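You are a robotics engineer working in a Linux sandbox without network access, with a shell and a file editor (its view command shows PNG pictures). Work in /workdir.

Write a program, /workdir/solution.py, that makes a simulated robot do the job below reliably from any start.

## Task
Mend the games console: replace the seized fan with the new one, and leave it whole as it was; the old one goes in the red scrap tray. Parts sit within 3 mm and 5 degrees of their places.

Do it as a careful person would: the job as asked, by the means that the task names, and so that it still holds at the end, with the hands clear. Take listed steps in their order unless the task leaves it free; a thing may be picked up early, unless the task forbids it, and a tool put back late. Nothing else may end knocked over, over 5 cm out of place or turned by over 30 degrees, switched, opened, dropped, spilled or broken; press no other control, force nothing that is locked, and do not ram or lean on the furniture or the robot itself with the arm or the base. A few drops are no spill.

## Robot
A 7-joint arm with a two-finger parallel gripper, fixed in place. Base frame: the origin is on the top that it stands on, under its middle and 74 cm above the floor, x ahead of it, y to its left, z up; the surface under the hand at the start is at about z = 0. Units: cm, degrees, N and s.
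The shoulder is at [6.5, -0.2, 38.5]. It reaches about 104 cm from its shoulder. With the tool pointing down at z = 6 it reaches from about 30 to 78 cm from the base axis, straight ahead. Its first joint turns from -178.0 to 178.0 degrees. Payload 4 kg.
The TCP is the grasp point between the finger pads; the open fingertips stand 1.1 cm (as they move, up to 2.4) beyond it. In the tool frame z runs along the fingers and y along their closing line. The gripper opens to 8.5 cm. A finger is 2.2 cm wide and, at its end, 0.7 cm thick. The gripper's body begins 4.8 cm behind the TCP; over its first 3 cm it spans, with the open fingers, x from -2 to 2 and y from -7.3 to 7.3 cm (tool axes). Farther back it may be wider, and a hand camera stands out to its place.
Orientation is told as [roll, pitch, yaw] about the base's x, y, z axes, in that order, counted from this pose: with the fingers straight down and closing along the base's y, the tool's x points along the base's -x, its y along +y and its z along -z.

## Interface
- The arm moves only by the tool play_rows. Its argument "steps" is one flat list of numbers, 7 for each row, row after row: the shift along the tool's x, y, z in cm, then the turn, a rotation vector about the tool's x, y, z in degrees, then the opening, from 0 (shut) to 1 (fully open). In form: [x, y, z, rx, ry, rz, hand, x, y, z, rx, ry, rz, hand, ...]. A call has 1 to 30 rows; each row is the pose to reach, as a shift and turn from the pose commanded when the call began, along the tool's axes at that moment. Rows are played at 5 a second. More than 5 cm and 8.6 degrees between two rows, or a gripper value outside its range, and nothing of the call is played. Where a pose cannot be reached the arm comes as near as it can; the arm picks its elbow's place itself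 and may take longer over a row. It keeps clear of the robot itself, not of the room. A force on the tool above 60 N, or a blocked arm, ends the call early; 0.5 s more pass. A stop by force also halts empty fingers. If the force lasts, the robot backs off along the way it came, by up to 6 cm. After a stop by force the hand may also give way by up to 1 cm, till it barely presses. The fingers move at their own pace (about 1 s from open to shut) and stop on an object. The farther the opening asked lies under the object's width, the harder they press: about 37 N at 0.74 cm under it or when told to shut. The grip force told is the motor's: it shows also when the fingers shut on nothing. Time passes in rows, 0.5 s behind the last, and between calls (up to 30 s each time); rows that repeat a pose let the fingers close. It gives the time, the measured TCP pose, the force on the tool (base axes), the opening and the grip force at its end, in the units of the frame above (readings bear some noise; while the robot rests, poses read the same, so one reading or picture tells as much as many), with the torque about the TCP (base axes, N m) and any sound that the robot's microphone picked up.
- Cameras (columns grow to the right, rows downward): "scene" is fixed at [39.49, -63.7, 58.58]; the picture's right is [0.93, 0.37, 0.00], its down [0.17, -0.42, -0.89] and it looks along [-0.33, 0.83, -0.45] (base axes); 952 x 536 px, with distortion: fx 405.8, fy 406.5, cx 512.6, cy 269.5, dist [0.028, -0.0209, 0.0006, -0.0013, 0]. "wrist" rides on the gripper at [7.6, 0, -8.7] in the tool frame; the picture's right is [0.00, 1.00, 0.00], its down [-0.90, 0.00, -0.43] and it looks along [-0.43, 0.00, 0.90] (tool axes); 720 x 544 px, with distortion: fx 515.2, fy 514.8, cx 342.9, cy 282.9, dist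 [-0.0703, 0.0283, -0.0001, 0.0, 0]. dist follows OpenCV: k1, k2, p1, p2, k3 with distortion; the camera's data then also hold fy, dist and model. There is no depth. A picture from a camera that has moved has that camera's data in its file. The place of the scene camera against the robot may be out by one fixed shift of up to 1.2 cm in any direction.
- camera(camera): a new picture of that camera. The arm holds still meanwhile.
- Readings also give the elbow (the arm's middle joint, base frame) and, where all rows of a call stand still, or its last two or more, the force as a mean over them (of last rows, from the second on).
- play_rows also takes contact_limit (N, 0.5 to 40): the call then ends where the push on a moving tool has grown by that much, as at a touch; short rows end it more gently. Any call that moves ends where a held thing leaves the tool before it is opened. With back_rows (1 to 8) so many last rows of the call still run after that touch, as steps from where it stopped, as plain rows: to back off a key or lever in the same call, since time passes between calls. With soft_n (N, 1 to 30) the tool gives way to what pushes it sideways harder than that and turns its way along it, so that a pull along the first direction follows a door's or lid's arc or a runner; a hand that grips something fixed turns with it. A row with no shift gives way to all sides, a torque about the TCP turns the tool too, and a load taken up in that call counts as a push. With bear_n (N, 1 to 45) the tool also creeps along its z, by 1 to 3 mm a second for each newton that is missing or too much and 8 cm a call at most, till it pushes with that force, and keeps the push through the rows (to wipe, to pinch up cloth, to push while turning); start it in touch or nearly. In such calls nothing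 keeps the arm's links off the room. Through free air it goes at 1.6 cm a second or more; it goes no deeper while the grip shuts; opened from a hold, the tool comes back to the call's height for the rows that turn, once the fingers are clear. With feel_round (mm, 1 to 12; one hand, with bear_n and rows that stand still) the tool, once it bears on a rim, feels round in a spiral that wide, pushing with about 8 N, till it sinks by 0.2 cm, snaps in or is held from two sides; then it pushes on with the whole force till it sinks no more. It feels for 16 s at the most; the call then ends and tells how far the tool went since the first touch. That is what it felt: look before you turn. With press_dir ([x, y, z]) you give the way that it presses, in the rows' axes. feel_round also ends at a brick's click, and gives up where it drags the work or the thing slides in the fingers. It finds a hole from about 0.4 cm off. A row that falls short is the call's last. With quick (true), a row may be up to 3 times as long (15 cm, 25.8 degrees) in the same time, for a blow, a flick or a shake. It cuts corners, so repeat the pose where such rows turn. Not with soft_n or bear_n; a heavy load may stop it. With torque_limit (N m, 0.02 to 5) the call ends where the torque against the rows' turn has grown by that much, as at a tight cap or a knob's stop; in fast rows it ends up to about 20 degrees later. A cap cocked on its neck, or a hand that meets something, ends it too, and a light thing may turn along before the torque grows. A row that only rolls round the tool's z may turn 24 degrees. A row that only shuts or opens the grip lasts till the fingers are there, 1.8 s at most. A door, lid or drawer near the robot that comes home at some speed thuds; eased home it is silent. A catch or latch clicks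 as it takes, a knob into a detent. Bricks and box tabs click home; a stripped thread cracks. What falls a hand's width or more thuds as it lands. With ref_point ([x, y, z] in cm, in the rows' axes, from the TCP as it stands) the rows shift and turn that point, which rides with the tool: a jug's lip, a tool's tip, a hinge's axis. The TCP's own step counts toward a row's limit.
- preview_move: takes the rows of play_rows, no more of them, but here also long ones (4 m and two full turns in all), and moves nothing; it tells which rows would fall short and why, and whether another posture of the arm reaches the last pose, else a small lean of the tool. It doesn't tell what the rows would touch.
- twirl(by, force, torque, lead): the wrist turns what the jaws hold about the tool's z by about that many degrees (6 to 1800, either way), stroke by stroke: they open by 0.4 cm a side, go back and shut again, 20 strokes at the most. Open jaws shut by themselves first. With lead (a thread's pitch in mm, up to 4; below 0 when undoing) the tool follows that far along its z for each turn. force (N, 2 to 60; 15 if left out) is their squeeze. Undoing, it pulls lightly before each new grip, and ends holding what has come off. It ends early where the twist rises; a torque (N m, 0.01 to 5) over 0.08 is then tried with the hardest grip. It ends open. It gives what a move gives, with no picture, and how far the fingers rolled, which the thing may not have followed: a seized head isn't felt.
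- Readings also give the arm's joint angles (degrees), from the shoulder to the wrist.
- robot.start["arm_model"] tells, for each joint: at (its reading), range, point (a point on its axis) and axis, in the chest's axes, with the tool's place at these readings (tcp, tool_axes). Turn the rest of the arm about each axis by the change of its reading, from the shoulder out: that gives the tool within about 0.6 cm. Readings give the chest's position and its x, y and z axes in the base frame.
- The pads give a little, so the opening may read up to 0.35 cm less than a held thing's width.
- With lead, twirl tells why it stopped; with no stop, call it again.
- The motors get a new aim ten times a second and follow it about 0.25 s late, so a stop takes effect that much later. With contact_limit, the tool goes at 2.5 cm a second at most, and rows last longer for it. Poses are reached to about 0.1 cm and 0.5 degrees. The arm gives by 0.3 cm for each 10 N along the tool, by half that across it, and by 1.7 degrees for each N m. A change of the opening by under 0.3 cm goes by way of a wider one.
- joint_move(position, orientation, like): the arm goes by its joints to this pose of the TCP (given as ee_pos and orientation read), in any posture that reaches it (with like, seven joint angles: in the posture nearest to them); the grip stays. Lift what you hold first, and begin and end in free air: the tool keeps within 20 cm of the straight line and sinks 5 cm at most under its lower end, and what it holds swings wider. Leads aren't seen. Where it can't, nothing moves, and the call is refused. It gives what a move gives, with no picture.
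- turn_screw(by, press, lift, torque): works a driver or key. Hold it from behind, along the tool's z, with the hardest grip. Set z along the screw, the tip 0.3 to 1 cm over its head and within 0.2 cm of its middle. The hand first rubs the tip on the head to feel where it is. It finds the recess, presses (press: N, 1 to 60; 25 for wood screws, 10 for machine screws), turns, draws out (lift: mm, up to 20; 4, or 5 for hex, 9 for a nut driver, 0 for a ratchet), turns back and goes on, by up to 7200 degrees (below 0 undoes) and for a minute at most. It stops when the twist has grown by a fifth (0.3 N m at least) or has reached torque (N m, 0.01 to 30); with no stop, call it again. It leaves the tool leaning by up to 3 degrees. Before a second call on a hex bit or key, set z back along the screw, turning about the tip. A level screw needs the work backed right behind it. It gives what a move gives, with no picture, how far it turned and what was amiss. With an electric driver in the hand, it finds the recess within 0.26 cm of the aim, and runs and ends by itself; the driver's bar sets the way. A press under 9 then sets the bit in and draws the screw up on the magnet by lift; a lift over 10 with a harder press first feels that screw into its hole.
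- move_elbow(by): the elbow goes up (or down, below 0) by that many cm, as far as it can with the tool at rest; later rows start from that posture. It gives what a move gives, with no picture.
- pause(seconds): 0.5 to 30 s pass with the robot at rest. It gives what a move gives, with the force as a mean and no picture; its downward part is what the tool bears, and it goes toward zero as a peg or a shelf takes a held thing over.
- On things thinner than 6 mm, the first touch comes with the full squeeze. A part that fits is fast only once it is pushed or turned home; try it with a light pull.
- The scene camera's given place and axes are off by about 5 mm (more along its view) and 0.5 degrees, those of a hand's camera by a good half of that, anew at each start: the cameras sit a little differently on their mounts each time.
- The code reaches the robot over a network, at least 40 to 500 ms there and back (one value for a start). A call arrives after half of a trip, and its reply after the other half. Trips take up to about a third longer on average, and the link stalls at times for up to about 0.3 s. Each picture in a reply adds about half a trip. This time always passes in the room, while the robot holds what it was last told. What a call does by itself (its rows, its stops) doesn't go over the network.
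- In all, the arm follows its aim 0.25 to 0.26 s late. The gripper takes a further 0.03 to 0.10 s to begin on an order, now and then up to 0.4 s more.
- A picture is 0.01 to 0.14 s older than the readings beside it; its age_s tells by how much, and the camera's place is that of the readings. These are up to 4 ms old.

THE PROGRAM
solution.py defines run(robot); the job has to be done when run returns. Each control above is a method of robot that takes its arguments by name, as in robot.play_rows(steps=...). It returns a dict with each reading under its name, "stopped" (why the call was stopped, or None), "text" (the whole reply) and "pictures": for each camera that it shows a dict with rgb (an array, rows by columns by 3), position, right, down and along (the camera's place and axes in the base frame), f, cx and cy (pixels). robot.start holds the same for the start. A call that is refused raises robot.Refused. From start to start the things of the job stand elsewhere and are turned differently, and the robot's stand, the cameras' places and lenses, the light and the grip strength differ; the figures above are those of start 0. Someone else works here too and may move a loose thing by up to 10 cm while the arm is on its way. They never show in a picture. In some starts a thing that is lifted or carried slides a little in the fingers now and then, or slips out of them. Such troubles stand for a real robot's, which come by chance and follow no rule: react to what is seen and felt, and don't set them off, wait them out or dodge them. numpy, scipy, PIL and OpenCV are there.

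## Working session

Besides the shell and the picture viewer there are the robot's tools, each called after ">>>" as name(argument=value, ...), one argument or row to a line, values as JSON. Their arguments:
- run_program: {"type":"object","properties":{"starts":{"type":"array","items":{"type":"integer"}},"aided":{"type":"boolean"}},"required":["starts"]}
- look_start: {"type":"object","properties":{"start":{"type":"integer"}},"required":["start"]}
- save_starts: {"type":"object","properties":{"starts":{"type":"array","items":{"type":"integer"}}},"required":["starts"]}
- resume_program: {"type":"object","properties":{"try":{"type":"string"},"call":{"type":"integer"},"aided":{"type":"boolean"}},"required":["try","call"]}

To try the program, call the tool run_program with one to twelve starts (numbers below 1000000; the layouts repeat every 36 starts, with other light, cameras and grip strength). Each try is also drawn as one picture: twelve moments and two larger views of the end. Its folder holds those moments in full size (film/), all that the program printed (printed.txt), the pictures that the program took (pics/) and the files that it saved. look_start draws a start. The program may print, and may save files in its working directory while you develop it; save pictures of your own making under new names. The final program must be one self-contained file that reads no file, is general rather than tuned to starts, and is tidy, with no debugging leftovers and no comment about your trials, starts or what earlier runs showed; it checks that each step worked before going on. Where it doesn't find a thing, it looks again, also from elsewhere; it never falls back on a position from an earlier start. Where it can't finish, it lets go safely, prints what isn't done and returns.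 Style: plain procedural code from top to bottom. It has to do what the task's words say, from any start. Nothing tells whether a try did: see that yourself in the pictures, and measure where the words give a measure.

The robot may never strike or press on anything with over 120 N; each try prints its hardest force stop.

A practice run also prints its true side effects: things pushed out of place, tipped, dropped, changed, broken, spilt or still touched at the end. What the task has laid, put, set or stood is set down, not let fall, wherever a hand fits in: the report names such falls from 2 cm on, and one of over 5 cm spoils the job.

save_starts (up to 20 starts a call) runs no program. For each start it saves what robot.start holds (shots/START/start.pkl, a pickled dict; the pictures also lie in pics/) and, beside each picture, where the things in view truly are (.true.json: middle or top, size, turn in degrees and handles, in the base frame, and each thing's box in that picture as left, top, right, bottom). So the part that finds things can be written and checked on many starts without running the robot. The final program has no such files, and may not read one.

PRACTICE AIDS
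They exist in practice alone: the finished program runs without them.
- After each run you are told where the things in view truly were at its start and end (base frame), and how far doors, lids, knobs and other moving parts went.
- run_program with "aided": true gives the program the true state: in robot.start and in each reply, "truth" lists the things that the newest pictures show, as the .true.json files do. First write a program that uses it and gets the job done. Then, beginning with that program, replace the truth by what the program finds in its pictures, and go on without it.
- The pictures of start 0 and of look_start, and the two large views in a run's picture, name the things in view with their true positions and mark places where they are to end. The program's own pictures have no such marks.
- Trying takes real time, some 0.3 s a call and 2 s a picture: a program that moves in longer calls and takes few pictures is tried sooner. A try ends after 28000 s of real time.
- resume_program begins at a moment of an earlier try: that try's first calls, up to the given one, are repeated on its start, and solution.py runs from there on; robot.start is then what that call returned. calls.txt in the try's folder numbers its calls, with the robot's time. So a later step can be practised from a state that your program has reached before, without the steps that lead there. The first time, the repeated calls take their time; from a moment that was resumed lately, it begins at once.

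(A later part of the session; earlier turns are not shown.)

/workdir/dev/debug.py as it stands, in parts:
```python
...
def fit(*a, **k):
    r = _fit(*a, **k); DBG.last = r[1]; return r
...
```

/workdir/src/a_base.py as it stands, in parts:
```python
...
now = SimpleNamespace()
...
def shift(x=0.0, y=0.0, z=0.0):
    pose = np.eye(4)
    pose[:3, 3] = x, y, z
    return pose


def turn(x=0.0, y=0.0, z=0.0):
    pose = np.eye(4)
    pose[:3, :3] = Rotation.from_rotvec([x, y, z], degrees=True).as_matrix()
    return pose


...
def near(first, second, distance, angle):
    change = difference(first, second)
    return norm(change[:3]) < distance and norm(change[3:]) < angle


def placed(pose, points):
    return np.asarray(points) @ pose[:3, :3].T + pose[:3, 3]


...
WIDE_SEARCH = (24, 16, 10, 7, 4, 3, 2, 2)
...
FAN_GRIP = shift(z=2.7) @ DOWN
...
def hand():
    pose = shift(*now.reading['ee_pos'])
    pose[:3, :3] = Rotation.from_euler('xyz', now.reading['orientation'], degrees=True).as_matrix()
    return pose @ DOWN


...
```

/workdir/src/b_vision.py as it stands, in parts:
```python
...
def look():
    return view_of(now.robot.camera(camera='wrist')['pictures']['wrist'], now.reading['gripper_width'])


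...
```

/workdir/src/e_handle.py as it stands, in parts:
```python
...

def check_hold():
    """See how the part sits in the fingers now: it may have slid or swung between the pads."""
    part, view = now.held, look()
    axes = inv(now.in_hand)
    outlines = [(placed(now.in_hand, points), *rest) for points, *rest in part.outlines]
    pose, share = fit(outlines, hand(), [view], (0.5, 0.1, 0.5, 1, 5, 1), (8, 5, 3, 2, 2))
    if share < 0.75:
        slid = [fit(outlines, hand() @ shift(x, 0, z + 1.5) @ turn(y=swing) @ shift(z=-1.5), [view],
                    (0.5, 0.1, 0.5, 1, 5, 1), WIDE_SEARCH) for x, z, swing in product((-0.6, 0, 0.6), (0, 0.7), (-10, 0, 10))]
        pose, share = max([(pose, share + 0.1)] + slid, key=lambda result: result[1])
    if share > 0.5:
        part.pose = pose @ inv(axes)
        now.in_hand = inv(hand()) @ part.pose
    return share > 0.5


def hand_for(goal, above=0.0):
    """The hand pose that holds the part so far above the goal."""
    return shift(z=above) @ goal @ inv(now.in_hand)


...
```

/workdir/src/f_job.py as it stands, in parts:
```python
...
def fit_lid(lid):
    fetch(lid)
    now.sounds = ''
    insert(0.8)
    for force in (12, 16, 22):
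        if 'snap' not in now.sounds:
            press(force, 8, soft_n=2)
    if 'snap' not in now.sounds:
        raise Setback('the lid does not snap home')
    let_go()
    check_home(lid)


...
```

```bash
cd /workdir && cat dev/debug.py build.sh tools/off.py; cat runs/021_start1/log.txt | cut -c1-220
```

```text
# ---- development wrapper
import pickle, time
np.set_printoptions(precision=2, suppress=True, linewidth=200)
DBG = SimpleNamespace(n=0, truth={}, t0=time.time())
def six(T): return np.r_[T[:3, 3], Rotation.from_matrix(T[:3, :3]).as_euler('xyz', degrees=True)]
def say(*a): print('[%5.1f]' % now.reading['clock'], *a)
class Spy:
    def __init__(self, robot): self.robot = robot; self.start = robot.start; self.Refused = robot.Refused; self.note(robot.start)
    def note(self, r):
        for t in r.get('truth') or []:
            if 'centre' in t: DBG.truth[t['name']] = t
    def __getattr__(self, name):
        def call(**k):
            r = getattr(self.robot, name)(**k); self.note(r)
            if name == 'camera':
                DBG.n += 1
                pickle.dump({'pic': {a: b for a, b in r['pictures'][k['camera']].items() if a != 'rgb'}, 'width': now.reading['gripper_width'], 'mount': now.mount, 'white': now.white, 'console': now.console,
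                             'truth': r.get('truth'), 'held': now.held and now.held.name, 'in_hand': getattr(now, 'in_hand', None), 'tag': sys._getframe(2).f_code.co_name + '<' + sys._getframe(3).f_code.co_name}, open('v%03d.pkl' % DBG.n, 'wb'))
            elif 'joint angles' in r:
                extra = [l for l in r['text'].split('\n') if not l.startswith(('clock', 'ee_pos', 'orientation', 'contact_force', 'wrist_torque', 'gripper_width', 'grip_force', 'joint', 'elbow', 'chest', 'mean', 'truth'))]
                print('      %6.1f' % r['clock'], name[:5], r['ee_pos'], r['orientation'], 'F', r['contact_force'], 'w', r['gripper_width'], 'J', np.round(r['joint angles']).astype(int), r['stopped'] or '', ' | '.join(x[:140] for x in extra))
            return r
        return call
import sys
def traced(f, show=lambda r: r):
    def g(*a, **k):
        try: r = f(*a, **k)
        except Setback as e:
            say('!!', f.__name__, 'Setback:', e); raise
        say(f.__name__, *[getattr(x, 'name', '') for x in a if hasattr(x, 'name')], '->', show(r)); return r
    return g
def rel(T): return None if T is None else six(inv(now.console) @ T)

_fit = fit
def fit(*a, **k):
    r = _fit(*a, **k); DBG.last = r[1]; return r
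def tr(name):
    t = DBG.truth.get({'lid': 'console lid', 'shield': 'steel shield'}.get(name, name)); return t and (t['centre'], t['yaw'], t['tilt'])
def partinfo(p): return '%s share %.2f v%d' % (rel(p.pose), DBG.last, DBG.n)
def wrap(name, show):
    f = globals()[name]
    def g(*a, **k):
        try: r = f(*a, **k)
        except Setback as e:
            say('!!', name, e, 'share %.2f v%d' % (getattr(DBG, 'last', 0), DBG.n)); raise
        say(name, *[x.name for x in a if hasattr(x, 'name')], '->', show(r, *a)); return r
    globals()[name] = g
wrap('calibrate', lambda r: (six(now.console), difference(np.eye(4), now.mount), round(DBG.last, 2)))
wrap('confirm', lambda r, p, *a: partinfo(p))
wrap('check_home', lambda r, p: partinfo(p))
wrap('examine_fan', lambda r, p, s: (r, partinfo(p), tr(p.name)))
wrap('search', lambda r, p: (partinfo(p), tr(p.name)))
wrap('check_hold', lambda r: '%s %s slide %s' % (r, partinfo(now.held), difference(now.grip, inv(now.in_hand))))
wrap('take', lambda r, p, *a: (difference(now.grip, inv(now.in_hand)), now.reading['gripper_width']))
wrap('set_down', lambda r, g: rel(g))
wrap('insert', lambda r, e: difference(now.held.home, now.held.pose))
wrap('press', lambda r, *a: (a, height_over(now.held.home)))
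wrap('locate_tray', lambda r, t: rel(t.pose))
wrap('take_fan', lambda r, f, k, p: k)
_run = run
def run(robot):
    import io, contextlib
    log = open('log.txt', 'w')
    try:
        with contextlib.redirect_stdout(log): _run(Spy(robot))
    finally:
        log.close()
        L = open('log.txt').read().split('\n')
        print('\n'.join([l[:160] for l in L if l.startswith(('Trying', 'Stopped', 'The console')) or ' press ' in l and '(6,' in l][-12:]), '| real %.0f s, %d views' % (time.time() - DBG.t0, DBG.n))
#!/bin/sh
cd /workdir; if [ "$1" = final ]; then cat src/[a-f]_*.py > solution.py; else cat src/[a-f]_*.py dev/debug.py $1 > solution.py; fi; python -m py_compile solution.py && python -c "import solution" && wc -l solution.py; rm -rf __pycache__
import sys, pickle, json, glob, numpy as np, cv2, time
np.set_printoptions(precision=2, suppress=True, linewidth=170)
for f in sorted(glob.glob('/workdir/src/[a-y]_*.py')): exec(compile(open(f).read(), f, 'exec'))
now.mount = np.eye(4); now.white = np.array([200., 200, 200], np.float32); now.held = None
def pk(f, w=8.5):
    d = pickle.load(open(f, 'rb')); return view_of(d['pic'] if 'pic' in d else d['pictures']['wrist'], d.get('width', w))
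def draw(view, pose, outlines, search=2, scale=1, im=None):
    if im is None: im = cv2.resize(view.lens['rgb'][:, :, ::-1], None, fx=scale, fy=scale, interpolation=cv2.INTER_CUBIC).copy()
    e = edges(view, pose, outlines, search); px = project(view, placed(pose, e.points))
    for p, g, f in zip(px, e.gaps, e.found):
        cv2.circle(im, tuple(((p + .5) * scale - .5).round().astype(int)), 1, (0, 255, 0) if f and abs(g) < 1.2 else (0, 0, 255), -1)
    return im
def sheet(ims, cols, out='/workdir/view/m.png', scale=1):
    ims = list(ims)
    h = max(i.shape[0] for i in ims); w = max(i.shape[1] for i in ims)
    ims = [cv2.copyMakeBorder(i, 0, h - i.shape[0], 0, w - i.shape[1], 0) for i in ims]
    while len(ims) % cols: ims.append(np.zeros_like(ims[0]))
    im = np.vstack([np.hstack(ims[i:i + cols]) for i in range(0, len(ims), cols)])
    cv2.imwrite(out, cv2.resize(im, None, fx=scale, fy=scale, interpolation=cv2.INTER_AREA))
def six(T): return np.r_[T[:3, 3], Rotation.from_matrix(T[:3, :3]).as_euler('xyz', degrees=True)]
def runviews(run):
    run = glob.glob(f'/workdir/runs/{run}')[0]; out = []
    pngs = sorted(f for f in glob.glob(run + '/pics/*_wrist.png') if not f.split('/')[-1].startswith('000'))
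    for f, png in zip(sorted(glob.glob(run + '/v*.pkl')), pngs):
        d = pickle.load(open(f, 'rb')); d['pic']['rgb'] = cv2.imread(png)[:, :, ::-1].copy()
        now.mount = np.eye(4); v = view_of(d['pic'], d['width']); v.d = d; out.append(v)
    if out: now.mount, now.white, now.console = d['mount'], d['white'], d['console']
    return out
def truth(v, name):
    t = [t for t in v.d['truth'] or [] if t['name'] == name and 'centre' in t]
    return t[0] if t else None
         2.3 play_ [-1.17, 45.06, 39.09] [0.1, 0.0, 0.0] F [0.4, -0.7, -0.8] w 8.53 J [ 85  23 -20  83   8  76  74]  
         6.0 play_ [-1.48, 47.38, 38.97] [0.0, 34.7, -81.0] F [0.0, -0.2, 0.3] w 8.53 J [ 79   5 -21 116   6  25  -5]  
         7.1 move_ [-1.46, 47.37, 38.97] [0.1, 34.7, -80.9] F [-0.1, -0.7, 0.0] w 8.53 J [ 79   5 -21 116   6  25  -5]  out of reach, approached as far as the arm can: row 1
        12.8 play_ [33.86, 65.27, 37.01] [-0.2, 25.8, -113.2] F [0.4, 0.2, -0.6] w 8.53 J [64 40 -6 62  5 53 -3]  
        16.9 play_ [33.25, 41.63, 36.7] [-0.1, 25.4, -123.3] F [-0.1, 0.1, -0.2] w 8.53 J [ 52  12  -6 106   2  36  -2]  
        20.4 play_ [7.03, 41.12, 36.94] [0.1, 25.3, -91.4] F [0.3, 0.1, -0.5] w 8.53 J [ 66   2 -22 118   1  35  -1]  
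        24.4 play_ [6.98, 64.86, 36.98] [0.0, 25.5, -91.2] F [0.8, -0.4, -0.7] w 8.53 J [ 80  32 -15  77  12  47  -9]  
        29.8 play_ [27.04, 64.67, 24.47] [-10.3, -3.0, 149.0] F [1.0, -0.8, 0.0] w 8.53 J [ 77  51  13  59 -12  61 -96]  
        31.5 play_ [27.66, 64.35, 23.88] [-9.7, -3.1, 143.3] F [0.0, 0.3, -0.3] w 8.53 J [  78   51   14   59  -13   61 -101]  
        35.0 play_ [27.8, 66.48, 24.21] [-6.5, 7.5, -147.6] F [0.1, 0.3, -1.5] w 8.53 J [ 71  55  -1  50   0  65 -39]  
        38.9 play_ [25.57, 67.04, 24.33] [6.4, 7.5, -66.7] F [-0.4, 0.3, 0.9] w 8.53 J [ 68  56 -17  50  16  66  32]  
        42.4 play_ [24.39, 65.29, 23.83] [9.7, -3.6, 2.5] F [-0.4, 0.2, 0.9] w 8.53 J [ 62  55 -31  58  29  64  93]  
[ 42.4] calibrate -> (array([ 27.38,  68.  ,   0.  ,   0.  ,   0.  , -90.14]), array([ 0.27,  0.02, -0.23, -0.15, -0.07, -0.  ]), 0.98)
        46.2 play_ [26.91, 43.06, 12.12] [0.0, 0.3, -15.4] F [0.2, 0.4, 0.2] w 8.53 J [ 49  47 -23  99  27  39  78]  
        50.6 play_ [25.89, 42.78, 12.15] [0.1, 0.0, -115.0] F [-0.3, -0.4, -0.2] w 8.53 J [ 66  44   2 101  -2  35   2]  
        55.2 play_ [25.86, 43.6, 12.0] [0.0, 0.1, 144.6] F [0.1, 0.1, -0.5] w 8.53 J [ 84  47  29 100 -32  41 -73]  
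[ 55.2] examine_fan new fan -> (True, '[ 24.72  -1.26   1.98  -0.13   0.06 -95.95] share 0.16 v12', ([26.0, 43.3, 2.0], 174.0, 0))
        61.0 play_ [27.87, 65.95, 14.07] [-1.0, 7.2, -96.1] F [-0.4, -0.2, 0.2] w 5.04 J [70 62  0 52 -3 58 15]  
        61.9 play_ [27.87, 67.17, 14.33] [0.0, 8.3, -90.4] F [0.0, 0.4, 0.2] w 5.04 J [70 63 -2 50 -2 59 20]  
[ 61.9] confirm lid -> [-0.01 -0.   -0.01  0.06  0.12  0.01] share 0.94 v13
        63.2 play_ [27.91, 67.45, 12.52] [0.4, 8.1, -89.8] F [-0.6, 0.4, 1.6] w 5.04 J [70 65 -1 50 -1 58 20]  
        64.6 play_ [27.85, 67.52, 10.92] [-0.1, 8.2, -89.9] F [0.4, 0.7, -0.1] w 5.04 J [70 66 -2 50 -2 56 20]  
        65.7 play_ [27.85, 67.68, 10.18] [0.2, 8.1, -90.3] F [0.9, -0.3, -0.6] w 5.04 J [70 67 -1 49 -1 56 20]  
[ 65.7] confirm lid -> [ 0.03 -0.   -0.    0.07  0.11  0.03] share 0.93 v14
        67.6 play_ [27.81, 67.66, 10.2] [0.1, 8.1, -90.2] F [-1.2, 1.4, 1.4] w 3.43 J [70 67 -1 49 -1 56 20]  
[ 67.6] take lid -> (array([ 0.02, -0.06,  0.08, -0.04, -0.01,  0.1 ]), 3.43)
        71.4 play_ [8.87, 67.69, 9.5] [0.1, 8.1, -90.2] F [0.7, 0.1, -0.8] w 3.43 J [88 63  1 62 -2 48  4]  heard: pop
[ 71.4] check_hold -> True [  0.02 -18.92  -0.68   0.03   0.09  -0.01] share 0.93 v15 slide [-0.02 -0.09  0.1  -0.08  0.01  0.05]
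        72.7 play_ [8.76, 67.71, 9.02] [0.1, 8.0, -90.2] F [0.5, -0.5, -1.1] w 3.43 J [88 63  1 62 -2 47  3]  
        74.1 play_ [8.79, 67.75, 7.64] [0.1, 8.0, -90.3] F [-0.4, -0.5, -1.2] w 3.43 J [88 64  1 61 -2 46  3]  
        75.8 play_ [8.79, 67.8, 6.97] [0.1, 8.1, -90.2] F [0.3, 1.2, 1.2] w 3.43 J [88 65  1 61 -2 46  3] stopped in row 5: the force on the tool changed by as much as was asked; the commanded pose now lies on the row's 
        77.4 play_ [8.78, 67.79, 6.96] [0.1, 8.1, -90.2] F [0.3, 0.9, -0.3] w 5.05 J [88 65  1 61 -2 46  3]  
        78.5 play_ [8.92, 67.06, 10.91] [0.1, 8.1, -90.2] F [0.6, -0.4, -0.7] w 5.05 J [88 61  1 63 -2 48  3]  
[ 78.5] set_down -> [  0.  -19.   -3.2   0.    0.    0. ]
        81.0 play_ [27.1, 67.26, 12.08] [-0.4, 7.8, -90.3] F [0.0, 0.5, 0.1] w 1.82 J [70 65 -2 50 -1 57 19]  
[ 81.0] confirm shield -> [ 0.01  0.01  0.06  0.18  0.12 -0.02] share 0.95 v16
        82.5 play_ [27.48, 67.28, 10.63] [0.5, 7.9, -90.1] F [0.9, -0.1, -0.4] w 1.82 J [71 66 -2 51  0 55 19]  
        84.1 play_ [27.45, 67.5, 9.01] [0.1, 8.2, -90.2] F [-0.1, 0.3, 0.0] w 1.82 J [70 68 -2 51 -1 54 19]  
        85.2 play_ [27.4, 67.74, 8.26] [0.1, 8.2, -90.2] F [-1.1, -0.7, 0.0] w 1.82 J [70 69 -2 50  0 54 19]  
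[ 85.2] confirm shield -> [ 0.03 -0.01  0.07  0.02  0.12  0.09] share 0.96 v17
        87.2 play_ [27.36, 67.73, 8.26] [0.1, 8.2, -90.1] F [-1.5, -0.1, 0.2] w 0.18 J [70 69 -2 50 -1 54 19]  
[ 87.2] take shield -> (array([ 0.11, -0.01,  0.05, -0.09,  0.08,  0.06]), 0.18)
        91.1 play_ [12.27, 47.81, 6.08] [0.1, 8.2, -90.2] F [-0.2, -0.9, -1.1] w 0.18 J [ 81  50  -1 108  -2  14  10]  
[ 91.1] check_hold -> True [ 20.   -14.97  -2.14   0.08   0.19  -0.11] share 0.96 v18 slide [ 0.13 -0.08  0.02 -0.01  0.01 -0.04]
        92.5 play_ [12.28, 47.79, 5.62] [0.1, 8.2, -90.2] F [0.3, -0.1, -1.3] w 0.18 J [ 81  50  -1 108  -2  13  10]  
        93.8 play_ [12.34, 47.83, 4.27] [0.1, 7.7, -89.9] F [0.0, 0.1, -1.5] w 0.18 J [ 81  52  -1 108  -1  13  10]  
        95.4 play_ [12.2, 47.85, 3.71] [0.0, 8.0, -89.9] F [-0.7, -0.6, 0.0] w 0.18 J [ 81  53  -1 108  -1  12  10] stopped in row 5: the force on the tool changed by as much as was asked; the commanded pose now lies on 
        96.8 play_ [12.22, 47.86, 3.73] [0.1, 7.9, -89.9] F [0.4, 0.5, 0.5] w 1.81 J [ 81  53  -1 108  -1  12  10]  
        97.9 play_ [12.16, 47.36, 7.75] [0.1, 7.9, -89.8] F [-0.4, -0.2, 0.1] w 1.81 J [ 81  47  -1 109  -1  16  10]  
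[ 97.9] set_down -> [ 20.  -15.   -4.6   0.    0.    0. ]
       101.4 play_ [27.51, 61.72, 10.1] [0.1, 0.0, -90.2] F [-0.6, 0.2, 0.1] w 5.62 J [70 64 -1 55  1 60 18]  
       102.5 play_ [27.35, 61.74, 8.26] [-0.2, -0.2, -90.3] F [-0.3, -0.2, -0.3] w 5.62 J [70 66 -1 55  1 59 18]  
       104.0 play_ [27.33, 61.83, 6.84] [0.1, 0.1, -90.2] F [0.1, -0.6, -0.5] w 5.62 J [70 67 -1 55  1 57 18]  
       105.8 play_ [27.49, 61.79, 6.07] [0.1, 0.1, -90.2] F [0.4, -0.1, 1.0] w 5.62 J [70 68 -1 55  1 57 18]  
       107.4 play_ [27.35, 61.82, 6.14] [0.0, 0.1, -90.2] F [-0.7, -0.1, 0.6] w 4.01 J [70 68 -1 55  1 57 18]  
[107.4] take seized fan -> (array([ 0.02, -0.02, -0.04, -0.  ,  0.1 ,  0.06]), 4.01)
       110.9 play_ [35.86, 48.06, 24.57] [0.1, -0.2, -121.4] F [0.3, 0.6, -0.2] w 4.01 J [61 42  6 74 -4 64  4]  
[110.9] locate_tray tray -> [ 18.98   9.08   0.     0.     0.   179.96]
       114.3 play_ [36.31, 49.16, 7.73] [-0.4, 0.1, 179.7] F [0.2, -0.6, 0.6] w 4.01 J [ 68  58  18  78 -22  46 -43]  
[114.3] check_hold -> True [ 18.8    8.89   4.92  -0.75  -0.44 -90.02] share 0.95 v20 slide [ 0.06 -0.02 -0.11 -0.35  0.54  0.13]
       115.6 play_ [36.48, 48.94, 7.27] [0.4, 0.4, 179.7] F [0.9, 1.1, -0.2] w 4.01 J [ 68  59  19  78 -22  47 -43]  
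       116.9 play_ [36.41, 49.09, 5.97] [0.4, 0.4, 179.7] F [-0.3, 0.4, 0.0] w 4.01 J [ 68  60  18  78 -22  46 -43]  
       118.6 play_ [36.52, 48.98, 5.14] [0.4, 0.4, 179.7] F [0.0, -0.2, 0.9] w 4.01 J [ 68  61  18  78 -22  45 -43] stopped in row 5: the force on the tool changed by as much as was asked; the commanded pose now lies on 
       120.0 play_ [36.52, 48.98, 5.13] [0.4, 0.4, 179.7] F [0.5, -0.1, 0.1] w 5.64 J [ 68  61  18  78 -22  45 -43]  
       121.3 play_ [36.46, 49.05, 9.15] [0.4, 0.5, 179.7] F [-0.3, -0.3, 0.0] w 5.64 J [ 68  57  19  78 -21  48 -44]  
[121.3] set_down -> [ 18.98   9.08   2.4    0.     0.   -90.04]
       124.0 play_ [35.77, 47.69, 24.59] [0.3, -0.1, -122.0] F [0.4, 0.7, 0.6] w 8.5 J [61 42  6 75 -4 63  3]  
[124.0] locate_tray tray -> [ 18.97   9.09   0.     0.     0.   179.96]
       127.7 play_ [25.99, 43.37, 8.83] [-0.3, -0.1, 173.9] F [-0.2, 0.2, -0.1] w 5.58 J [ 77  49  18 101 -25  34 -49]  
[127.7] confirm new fan -> [ 24.71  -1.34   1.89  -0.17  -0.79 -95.74] share 0.95 v22
       129.2 play_ [26.05, 43.24, 6.65] [-0.2, -0.8, 174.0] F [-0.6, -0.1, 0.1] w 5.58 J [ 75  51  16 101 -26  32 -48]  
       130.6 play_ [25.94, 43.32, 5.49] [-0.2, -0.8, 174.5] F [-0.6, -0.2, -1.0] w 5.58 J [ 75  53  16 101 -27  30 -47]  
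       131.9 play_ [26.02, 43.24, 4.53] [-0.2, -0.8, 174.0] F [0.1, -0.2, 0.5] w 5.58 J [ 74  54  15 101 -27  29 -47]  
       133.4 play_ [26.03, 43.26, 4.58] [-0.3, -0.8, 174.0] F [0.7, 0.3, 1.8] w 3.98 J [ 74  54  15 101 -27  29 -47]  
[133.4] take new fan -> (array([ 0.01,  0.02,  0.01,  0.13, -0.01,  0.12]), 3.98)
[133.4] take_fan new fan -> final
       138.0 play_ [27.32, 61.91, 9.44] [0.2, -0.2, -90.4] F [0.4, -1.0, 0.1] w 3.98 J [70 66 -3 54  4 60 17]  
[138.0] check_hold -> True [ 6.2   0.06  6.74  0.6   0.09 -0.09] share 0.91 v23 slide [ 0.11 -0.09  0.    0.4  -0.29  0.17]
       139.3 play_ [27.35, 61.9, 9.14] [-0.5, -0.1, -90.5] F [-0.3, 0.0, 0.0] w 3.98 J [69 66 -4 54  4 60 17]  
[139.3] check_hold -> True [ 6.19  0.04  6.46 -0.24 -0.43 -0.13] share 0.91 v24 slide [ 0.07 -0.07  0.02  0.26  0.33  0.23]
       140.5 play_ [27.29, 61.89, 8.79] [-0.5, -0.1, -89.9] F [-0.4, 0.3, -0.8] w 3.98 J [69 66 -4 54  4 60 17]  
[140.5] check_hold -> True [ 6.2   0.04  6.08  0.06 -0.99  0.28] share 0.91 v25 slide [ 0.04 -0.11 -0.01  0.56  0.89  0.03]
       141.8 play_ [27.23, 61.86, 8.46] [-0.4, 1.0, -90.4] F [-0.3, 0.5, 0.4] w 3.98 J [70 66 -2 56  2 57 18]  
       143.4 play_ [27.26, 61.67, 7.64] [-0.4, 1.0, -90.4] F [-1.1, 0.1, 0.1] w 3.98 J [70 66 -2 57  2 56 18]  
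       145.2 play_ [27.26, 61.75, 6.6] [-0.3, 0.7, -90.0] F [1.0, -0.5, 0.7] w 3.98 J [70 67 -2 56  2 56 18] stopped in row 6: the force on the tool changed by as much as was asked; the commanded pose now lies on the row
       147.9 play_ [27.27, 61.73, 5.99] [-0.5, 1.0, -90.1] F [1.0, -1.8, 7.0] w 3.98 J [70 68 -2 57  2 55 18]  
[147.9] press -> ((6, 10), np.float64(-0.12185679735747446))
[147.9] insert -> [ 0.1   0.02 -0.12  0.06  0.11  0.08]
       149.9 play_ [27.27, 61.73, 6.0] [-0.5, 0.9, -90.1] F [-0.3, -0.2, 0.0] w 5.6 J [70 68 -2 56  2 55 18]  
       151.2 play_ [27.32, 61.44, 9.48] [-0.5, 0.9, -90.1] F [0.3, -0.5, -0.1] w 5.6 J [69 64 -3 57  2 58 18]  
[151.2] check_home new fan -> [6.2 0.  3.4 0.  0.  0. ] share 0.82 v26
       154.3 play_ [12.36, 47.2, 7.81] [0.0, 7.8, -90.3] F [0.0, 0.6, 1.0] w 1.78 J [ 80  47  -2 109   2  16   7]  
[154.3] confirm shield -> [ 19.95 -15.04  -4.51   0.17   0.15   0.16] share 0.96 v27
       155.7 play_ [12.18, 47.49, 5.77] [0.3, 8.0, -89.7] F [-0.3, -0.7, 0.1] w 1.78 J [ 81  50  -2 109   2  13   7]  
       157.0 play_ [12.33, 47.56, 4.49] [0.3, 8.1, -89.7] F [-0.1, -0.7, -0.7] w 1.78 J [ 80  52  -2 108   2  12   7]  
       158.1 play_ [12.29, 47.72, 3.74] [0.0, 8.5, -90.3] F [-0.1, 0.6, 0.1] w 1.78 J [ 80  53  -2 108   2  11   6]  
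[158.1] confirm shield -> [ 19.94 -15.02  -4.49  -0.05   0.21   0.2 ] share 0.95 v28
       160.1 play_ [12.28, 47.71, 3.77] [0.0, 8.5, -90.2] F [-0.8, -0.4, 3.4] w 0.2 J [ 80  53  -2 108   2  11   6]  
[160.1] take shield -> (array([-0.02, -0.04, -0.04, -0.09,  0.29,  0.25]), 0.2)
       164.0 play_ [27.44, 67.6, 10.45] [0.0, 8.4, -90.3] F [-0.2, -0.3, -0.5] w 0.2 J [70 67 -4 50  1 55 18]  
[164.0] check_hold -> True [ 0.1   0.24  2.22  1.06 -0.56  0.  ] share 0.90 v29 slide [-0.05 -0.03 -0.01  1.03  0.95  0.32]
       165.4 play_ [27.21, 67.43, 10.14] [-1.1, 8.7, -90.4] F [0.2, -0.9, -1.5] w 0.2 J [69 67 -5 51  1 54 19]  
[165.4] check_hold -> True [-0.01 -0.18  1.99 -1.02  0.6  -0.18] share 0.95 v30 slide [-0.17 -0.14  0.05  0.08  0.1  -0.07]
       166.7 play_ [27.34, 67.57, 9.79] [0.0, 8.3, -90.3] F [-0.3, -0.3, -1.7] w 0.2 J [70 67 -4 50  1 55 18]  
[166.7] check_hold -> True [ 0.03  0.02  1.51 -0.01  0.07 -0.19] share 0.95 v31 slide [-0.05 -0.06 -0.06 -0.    0.23 -0.03]
       168.0 play_ [27.33, 67.58, 9.57] [0.0, 8.3, -89.8] F [-0.1, 0.1, -0.6] w 0.2 J [70 67 -4 50  1 54 18]  
       169.6 play_ [27.26, 67.59, 8.62] [0.0, 8.3, -89.8] F [0.2, 0.3, -1.1] w 0.2 J [70 68 -4 50  2 54 18]  
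       170.9 play_ [27.25, 67.61, 8.35] [0.0, 8.3, -89.8] F [0.3, -0.5, -0.2] w 0.2 J [70 68 -4 50  2 53 18] stopped in row 3: the force on the tool changed by as much as was asked; the commanded pose now lies on the row
[170.9] insert -> [-0.04 -0.06  0.   -0.03 -0.05  0.21]
       172.2 play_ [27.28, 67.58, 8.34] [0.0, 8.3, -90.3] F [0.0, -0.4, 0.1] w 1.8 J [70 68 -4 50  1 53 18]  
       173.6 play_ [27.11, 67.07, 12.36] [0.0, 8.4, -90.3] F [-1.1, -0.5, 0.3] w 1.8 J [70 64 -4 52  2 56 18]  
[173.6] check_home shield -> [ 0.03 -0.01  0.07  0.02  0.12  0.09] share 0.95 v32
       176.8 play_ [8.92, 67.12, 10.94] [0.0, 8.3, -89.8] F [-0.2, 0.9, 0.5] w 5.01 J [86 61 -2 63  2 48  2]  
[176.8] confirm lid -> [ -0.08 -19.02  -3.22   0.02   0.19  -0.07] share 0.93 v33
       178.1 play_ [8.92, 67.47, 9.15] [0.3, 7.9, -90.3] F [-0.7, 0.3, -0.7] w 5.01 J [86 63 -2 62  2 47  1]  
       179.4 play_ [8.8, 67.47, 7.93] [0.0, 8.2, -90.3] F [-0.7, 0.6, -0.2] w 5.01 J [86 64 -2 62  2 46  1]  
       180.7 play_ [8.91, 67.9, 7.08] [0.0, 8.2, -90.4] F [0.5, -1.3, 0.2] w 5.01 J [86 65 -2 61  2 46  1]  
[180.7] confirm lid -> [ -0.09 -19.03  -3.18   0.06   0.11  -0.01] share 0.93 v34
       182.6 play_ [8.86, 67.9, 7.16] [0.0, 8.3, -90.3] F [0.4, 1.6, 0.2] w 3.41 J [86 65 -2 61  2 46  1]  
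[182.6] take lid -> (array([ 0.11,  0.02, -0.05,  0.04,  0.19,  0.16]), 3.41)
       186.4 play_ [27.91, 67.61, 12.42] [0.0, 8.3, -90.3] F [0.5, 0.5, -1.5] w 3.41 J [69 66 -6 49  3 58 18]  
[186.4] check_hold -> True [ 0.18  0.13  2.06  0.09 -0.03 -0.07] share 0.93 v35 slide [ 0.12 -0.09 -0.07  0.07  0.33  0.1 ]
       187.7 play_ [27.74, 67.82, 12.34] [0.0, 8.3, -89.8] F [-0.2, 0.8, -2.0] w 3.41 J [69 66 -6 48  3 58 18]  
[187.7] check_hold -> True [-0.04 -0.02  1.98  0.08 -0.01  0.44] share 0.93 v36 slide [ 0.11 -0.11 -0.07  0.06  0.31  0.11]
       189.0 play_ [27.82, 67.67, 11.78] [-0.3, 8.6, -90.4] F [-0.2, 0.0, -1.5] w 3.41 J [69 66 -6 50  2 57 18]  
[189.0] check_hold -> True [ 0.02  0.01  1.47 -0.24  0.36 -0.11] share 0.93 v37 slide [ 0.08 -0.11 -0.02  0.04  0.24  0.11]
       190.2 play_ [27.8, 67.68, 11.46] [0.0, 8.2, -90.4] F [0.1, -0.3, -1.9] w 3.41 J [69 66 -5 49  3 57 18]  
       191.8 play_ [27.86, 67.81, 10.8] [0.0, 8.2, -90.4] F [0.0, 0.5, -1.4] w 3.41 J [69 67 -5 49  3 57 18]  
       193.2 play_ [27.76, 67.73, 10.49] [0.1, 8.4, -90.0] F [-0.2, 0.1, 0.4] w 3.41 J [69 67 -6 50  3 56 18] stopped in row 3: the force on the tool changed by as much as was asked; the commanded pose now lies on the ro
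[193.2] insert -> [-0.04  0.02  0.18  0.08  0.05  0.2 ]
       195.5 play_ [27.82, 67.8, 10.44] [0.0, 8.2, -90.2] F [1.2, -2.3, 8.6] w 3.41 J [69 67 -6 49  3 56 18]  
[195.5] press -> ((12, 8), np.float64(0.12805788023393716))
       197.8 play_ [27.79, 67.74, 10.34] [0.1, 8.6, -90.1] F [-0.3, -1.6, 12.9] w 3.41 J [69 67 -6 50  3 55 18]  heard: snap
[197.8] press -> ((16, 8), np.float64(0.029342384547593303))
       200.0 play_ [27.8, 67.74, 10.34] [0.1, 8.6, -90.1] F [1.5, -0.9, 0.6] w 5.03 J [69 67 -6 50  3 55 18]  
       201.4 play_ [27.65, 66.83, 12.84] [-0.1, 7.8, -90.1] F [-0.8, 0.2, 0.1] w 5.03 J [69 64 -6 51  3 58 18]  
[201.4] check_home lid -> [ 0.03 -0.   -0.    0.07  0.11  0.03] share 0.94 v38
The console is mended and closed; the seized fan is in the tray.
       203.7 play_ [27.53, 66.73, 24.13] [-0.2, 7.7, -90.2] F [0.2, 0.1, -0.7] w 5.03 J [69 58 -6 44  3 71 17]  
```

```bash
cd /workdir && python - <<'EOF'
import re
p='src/e_handle.py'; s=open(p).read()
old=s[s.index('def check_hold():'):s.index('def hand_for(')]
new='''def check_hold():
    """See how the part sits in the fingers now: it may have slid or swung between the pads."""
    part, views, play = now.held, [look()], (0.5, 0.1, 0.5, 1, 5, 1)
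    outlines = [(placed(now.in_hand, points), *rest) for points, *rest in part.outlines]
    pose, share = fit(outlines, hand(), views, play, (8, 5, 4, 3, 2, 2, 2))
    if share < 0.75:
        slid = [fit(outlines, hand() @ shift(x, 0, z + 1.5) @ turn(y=swing) @ shift(z=-1.5), views, play, WIDE_SEARCH)
                for x, z, swing in product((-0.6, 0, 0.6), (0, 0.7), (-10, 0, 10))]
        pose, share = max([(pose, share + 0.1)] + slid, key=lambda result: result[1])
    pose = pose @ now.in_hand
    if share > 0.5 and not (part.grip is FAN_GRIP and near(pose, part.pose, 0.12, 1.3)):
        part.pose, now.in_hand = pose, inv(hand()) @ pose
    return share > 0.5


'''
s=s.replace(old,new); open(p,'w').write(s)
p='src/f_job.py'; s=open(p).read()
s=s.replace("for force in (12, 16, 22):","for force in (16, 20, 26):"); open(p,'w').write(s)
EOF
./build.sh
```

```text
1005 solution.py
```

>>> run_program(
  starts=[0,2,3,5,11,13],
  aided=true,
)

```text
start 0: the program ran to its end; ended at 198 s after 130 calls; force stops 0; side effects: none; picture: runs/022_start0/film.png
truly, at the start (base frame, cm): new fan middle [32.0, 64.9, 2.0], turned 14.0 degrees; console lid middle [22.3, 58.0, 6.3], turned -90.0 degrees; red scrap tray top [31.3, 39.0, 0.4], turned -90.0 degrees; fan holder middle [18.3, 40.5, 0.9], turned -90.0 degrees; red scrap tray middle [31.3, 39.0, 1.3], turned -90.0 degrees; leaflet middle [46.9, 70.8, 13.3], turned -83.0 degrees
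truly, at the end (base frame, cm): console lid middle [22.3, 58.0, 6.3], turned -90.0 degrees; seized fan middle [31.3, 39.0, 2.4], turned -180.0 degrees; red scrap tray top [31.3, 39.0, 0.4], turned -90.0 degrees; fan holder middle [18.3, 40.5, 0.9], turned -90.0 degrees; red scrap tray middle [31.3, 39.0, 1.3], turned -90.0 degrees; leaflet middle [46.9, 70.8, 13.3], turned -83.0 degrees
The console is mended and closed; the seized fan is in the tray. | real 163 s, 38 views

start 2: the program ran to its end; ended at 219 s after 152 calls; force stops 0; side effects: none; picture: runs/022_start2/film.png
truly, at the start (base frame, cm): new fan middle [47.2, -13.6, 2.4], turned -113.0 degrees; console lid middle [68.0, -22.3, 6.3], turned 180.0 degrees; red scrap tray top [49.0, -31.3, 0.4], turned 180.0 degrees; fan holder middle [51.0, -16.4, 0.9], turned 145.0 degrees
truly, at the end (base frame, cm): console lid middle [68.0, -22.3, 6.3], turned 180.0 degrees; seized fan middle [49.1, -31.5, 2.4], turned 90.0 degrees; red scrap tray top [49.0, -31.3, 0.4], turned -180.0 degrees; fan holder middle [51.0, -16.4, 0.9], turned 145.0 degrees; leaflet middle [64.7, -49.4, 13.3], turned -174.0 degrees; red scrap tray middle [49.0, -31.3, 1.3], turned -180.0 degrees
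Trying again: the lid slipped out of the fingers
[164.7] press -> ((6, 10), np.float64(-0.09602846158620659))
The console is mended and closed; the seized fan is in the tray. | real 187 s, 46 views

start 3: the program ran to its end; ended at 171 s after 130 calls; force stops 0; side effects: none; picture: runs/022_start3/film.png
truly, at the start (base frame, cm): new fan middle [31.1, 31.1, 2.0], turned -50.0 degrees; console lid middle [22.3, 58.0, 6.3], turned -90.0 degrees; red scrap tray top [28.5, 40.6, 0.4], turned 95.0 degrees; fan holder middle [18.3, 40.5, 0.9], turned -90.0 degrees; red scrap tray middle [28.5, 40.6, 1.3], turned 95.0 degrees
truly, at the end (base frame, cm): console lid middle [22.3, 58.0, 6.3], turned -90.0 degrees; seized fan middle [28.5, 40.6, 2.4], turned -175.0 degrees; red scrap tray top [28.5, 40.6, 0.4], turned 95.0 degrees; red scrap tray middle [28.5, 40.6, 1.3], turned 95.0 degrees; fan holder middle [18.3, 40.5, 0.9], turned -90.0 degrees; leaflet middle [49.2, 65.1, 13.3], turned -87.0 degrees
[125.4] press -> ((6, 10), np.float64(-0.06754343603832158))
The console is mended and closed; the seized fan is in the tray. | real 144 s, 38 views

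start 5: the program ran to its end; ended at 238 s after 150 calls; force stops 0; side effects: none; picture: runs/022_start5/film.png
truly, at the start (base frame, cm): new fan middle [21.8, 36.0, 2.0], turned 70.0 degrees; console lid middle [22.3, 63.0, 6.3], turned -90.0 degrees; red scrap tray top [31.3, 44.0, 0.4], turned -90.0 degrees; fan holder middle [18.3, 45.5, 0.9], turned -90.0 degrees; red scrap tray middle [31.3, 44.0, 1.3], turned -90.0 degrees; ball top middle [28.2, 16.5, 3.0], turned -90.0 degrees; dust washer middle [22.6, 16.5, 1.9], turned -90.0 degrees; shaft sleeve middle [17.0, 16.5, 2.1], turned -90.0 degrees; memory card middle [35.3, 16.5, 3.3], turned -90.0 degrees; peg holder middle [22.6, 16.5, 1.2], turned -90.0 degrees
truly, at the end (base frame, cm): console lid middle [22.3, 63.0, 6.3], turned -90.0 degrees; seized fan middle [31.4, 43.9, 2.4], turned -180.0 degrees; red scrap tray top [31.3, 44.0, 0.4], turned -90.0 degrees; fan holder middle [18.3, 45.5, 0.9], turned -90.0 degrees; red scrap tray middle [31.3, 44.0, 1.3], turned -90.0 degrees; leaflet middle [47.2, 75.9, 13.3], turned -94.0 degrees
[179.4] press -> ((6, 10), np.float64(-0.03515036471997801))
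[229.4] press -> ((6, 10), np.float64(0.10748081782825715))
The console is mended and closed; the seized fan is in the tray. | real 200 s, 43 views

start 11: the program ran to its end; ended at 416 s after 232 calls; force stops 0; side effects: none; picture: runs/022_start11/film.png
truly, at the start (base frame, cm): new fan middle [13.1, 42.8, 0.6], turned -43.0 degrees; console lid middle [22.3, 68.0, 6.3], turned -90.0 degrees; red scrap tray top [31.3, 49.0, 0.4], turned -90.0 degrees; fan holder middle [19.0, 45.8, 0.9], turned -62.0 degrees; red scrap tray middle [31.3, 49.0, 1.3], turned -90.0 degrees; shaft sleeve middle [17.0, 21.5, 2.1], turned -90.0 degrees; dust washer middle [22.6, 21.5, 1.9], turned -90.0 degrees; ball top middle [28.2, 21.5, 3.0], turned -90.0 degrees; peg holder middle [22.6, 21.5, 1.2], turned -90.0 degrees; memory card middle [35.3, 21.5, 3.3], turned -90.0 degrees; leaflet middle [48.1, 60.3, 13.3], turned -88.0 degrees
truly, at the end (base frame, cm): new fan middle [5.2, 50.1, 2.0], turned -179.0 degrees; steel shield middle [-4.8, 35.9, 1.3], turned -90.0 degrees; console lid middle [3.2, 67.9, 3.1], turned -90.0 degrees; seized fan middle [22.3, 61.8, 4.2], turned -90.0 degrees; red scrap tray top [31.3, 49.0, 0.4], turned -90.0 degrees; red scrap tray middle [31.3, 49.0, 1.3], turned -90.0 degrees; leaflet middle [48.1, 60.3, 13.3], turned -88.0 degrees; fan holder middle [19.0, 45.8, 0.9], turned -62.0 degrees
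Trying again: the seized fan slipped out of the fingers
Trying again: the seized fan was not found
Trying again: the seized fan was not found
Trying again: the seized fan was not found
Trying again: the seized fan was not found
Stopped: the seized fan was not found. Not done: put the seized fan in the tray; seat the new fan; put the shield back; put the lid back | real 326 s, 98 views

start 13: the program ran to its end; ended at 233 s after 131 calls; force stops 0; side effects: none; picture: runs/022_start13/film.png
truly, at the start (base frame, cm): new fan middle [51.0, -13.1, 2.0], turned 95.0 degrees; console lid middle [73.0, -27.3, 6.3], turned 180.0 degrees; red scrap tray top [54.0, -36.3, 0.4], turned 180.0 degrees; fan holder middle [55.5, -23.3, 0.9], turned 180.0 degrees; red scrap tray middle [54.0, -36.3, 1.3], turned 180.0 degrees; shaft sleeve middle [26.5, -22.0, 2.1], turned -180.0 degrees; dust washer middle [26.5, -27.6, 1.9], turned 180.0 degrees; ball top middle [26.5, -33.2, 3.0], turned 180.0 degrees; peg holder middle [26.5, -27.6, 1.2], turned -180.0 degrees; memory card middle [26.5, -40.3, 3.3], turned 180.0 degrees
truly, at the end (base frame, cm): console lid middle [73.0, -27.3, 6.3], turned 180.0 degrees; seized fan middle [53.9, -36.4, 2.4], turned 90.0 degrees; red scrap tray top [54.0, -36.3, 0.4], turned -180.0 degrees; fan holder middle [55.5, -23.3, 0.9], turned 180.0 degrees; leaflet middle [76.2, -52.8, 13.3], turned -178.0 degrees; red scrap tray middle [54.0, -36.3, 1.3], turned -180.0 degrees
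The console is mended and closed; the seized fan is in the tray. | real 186 s, 38 views
```

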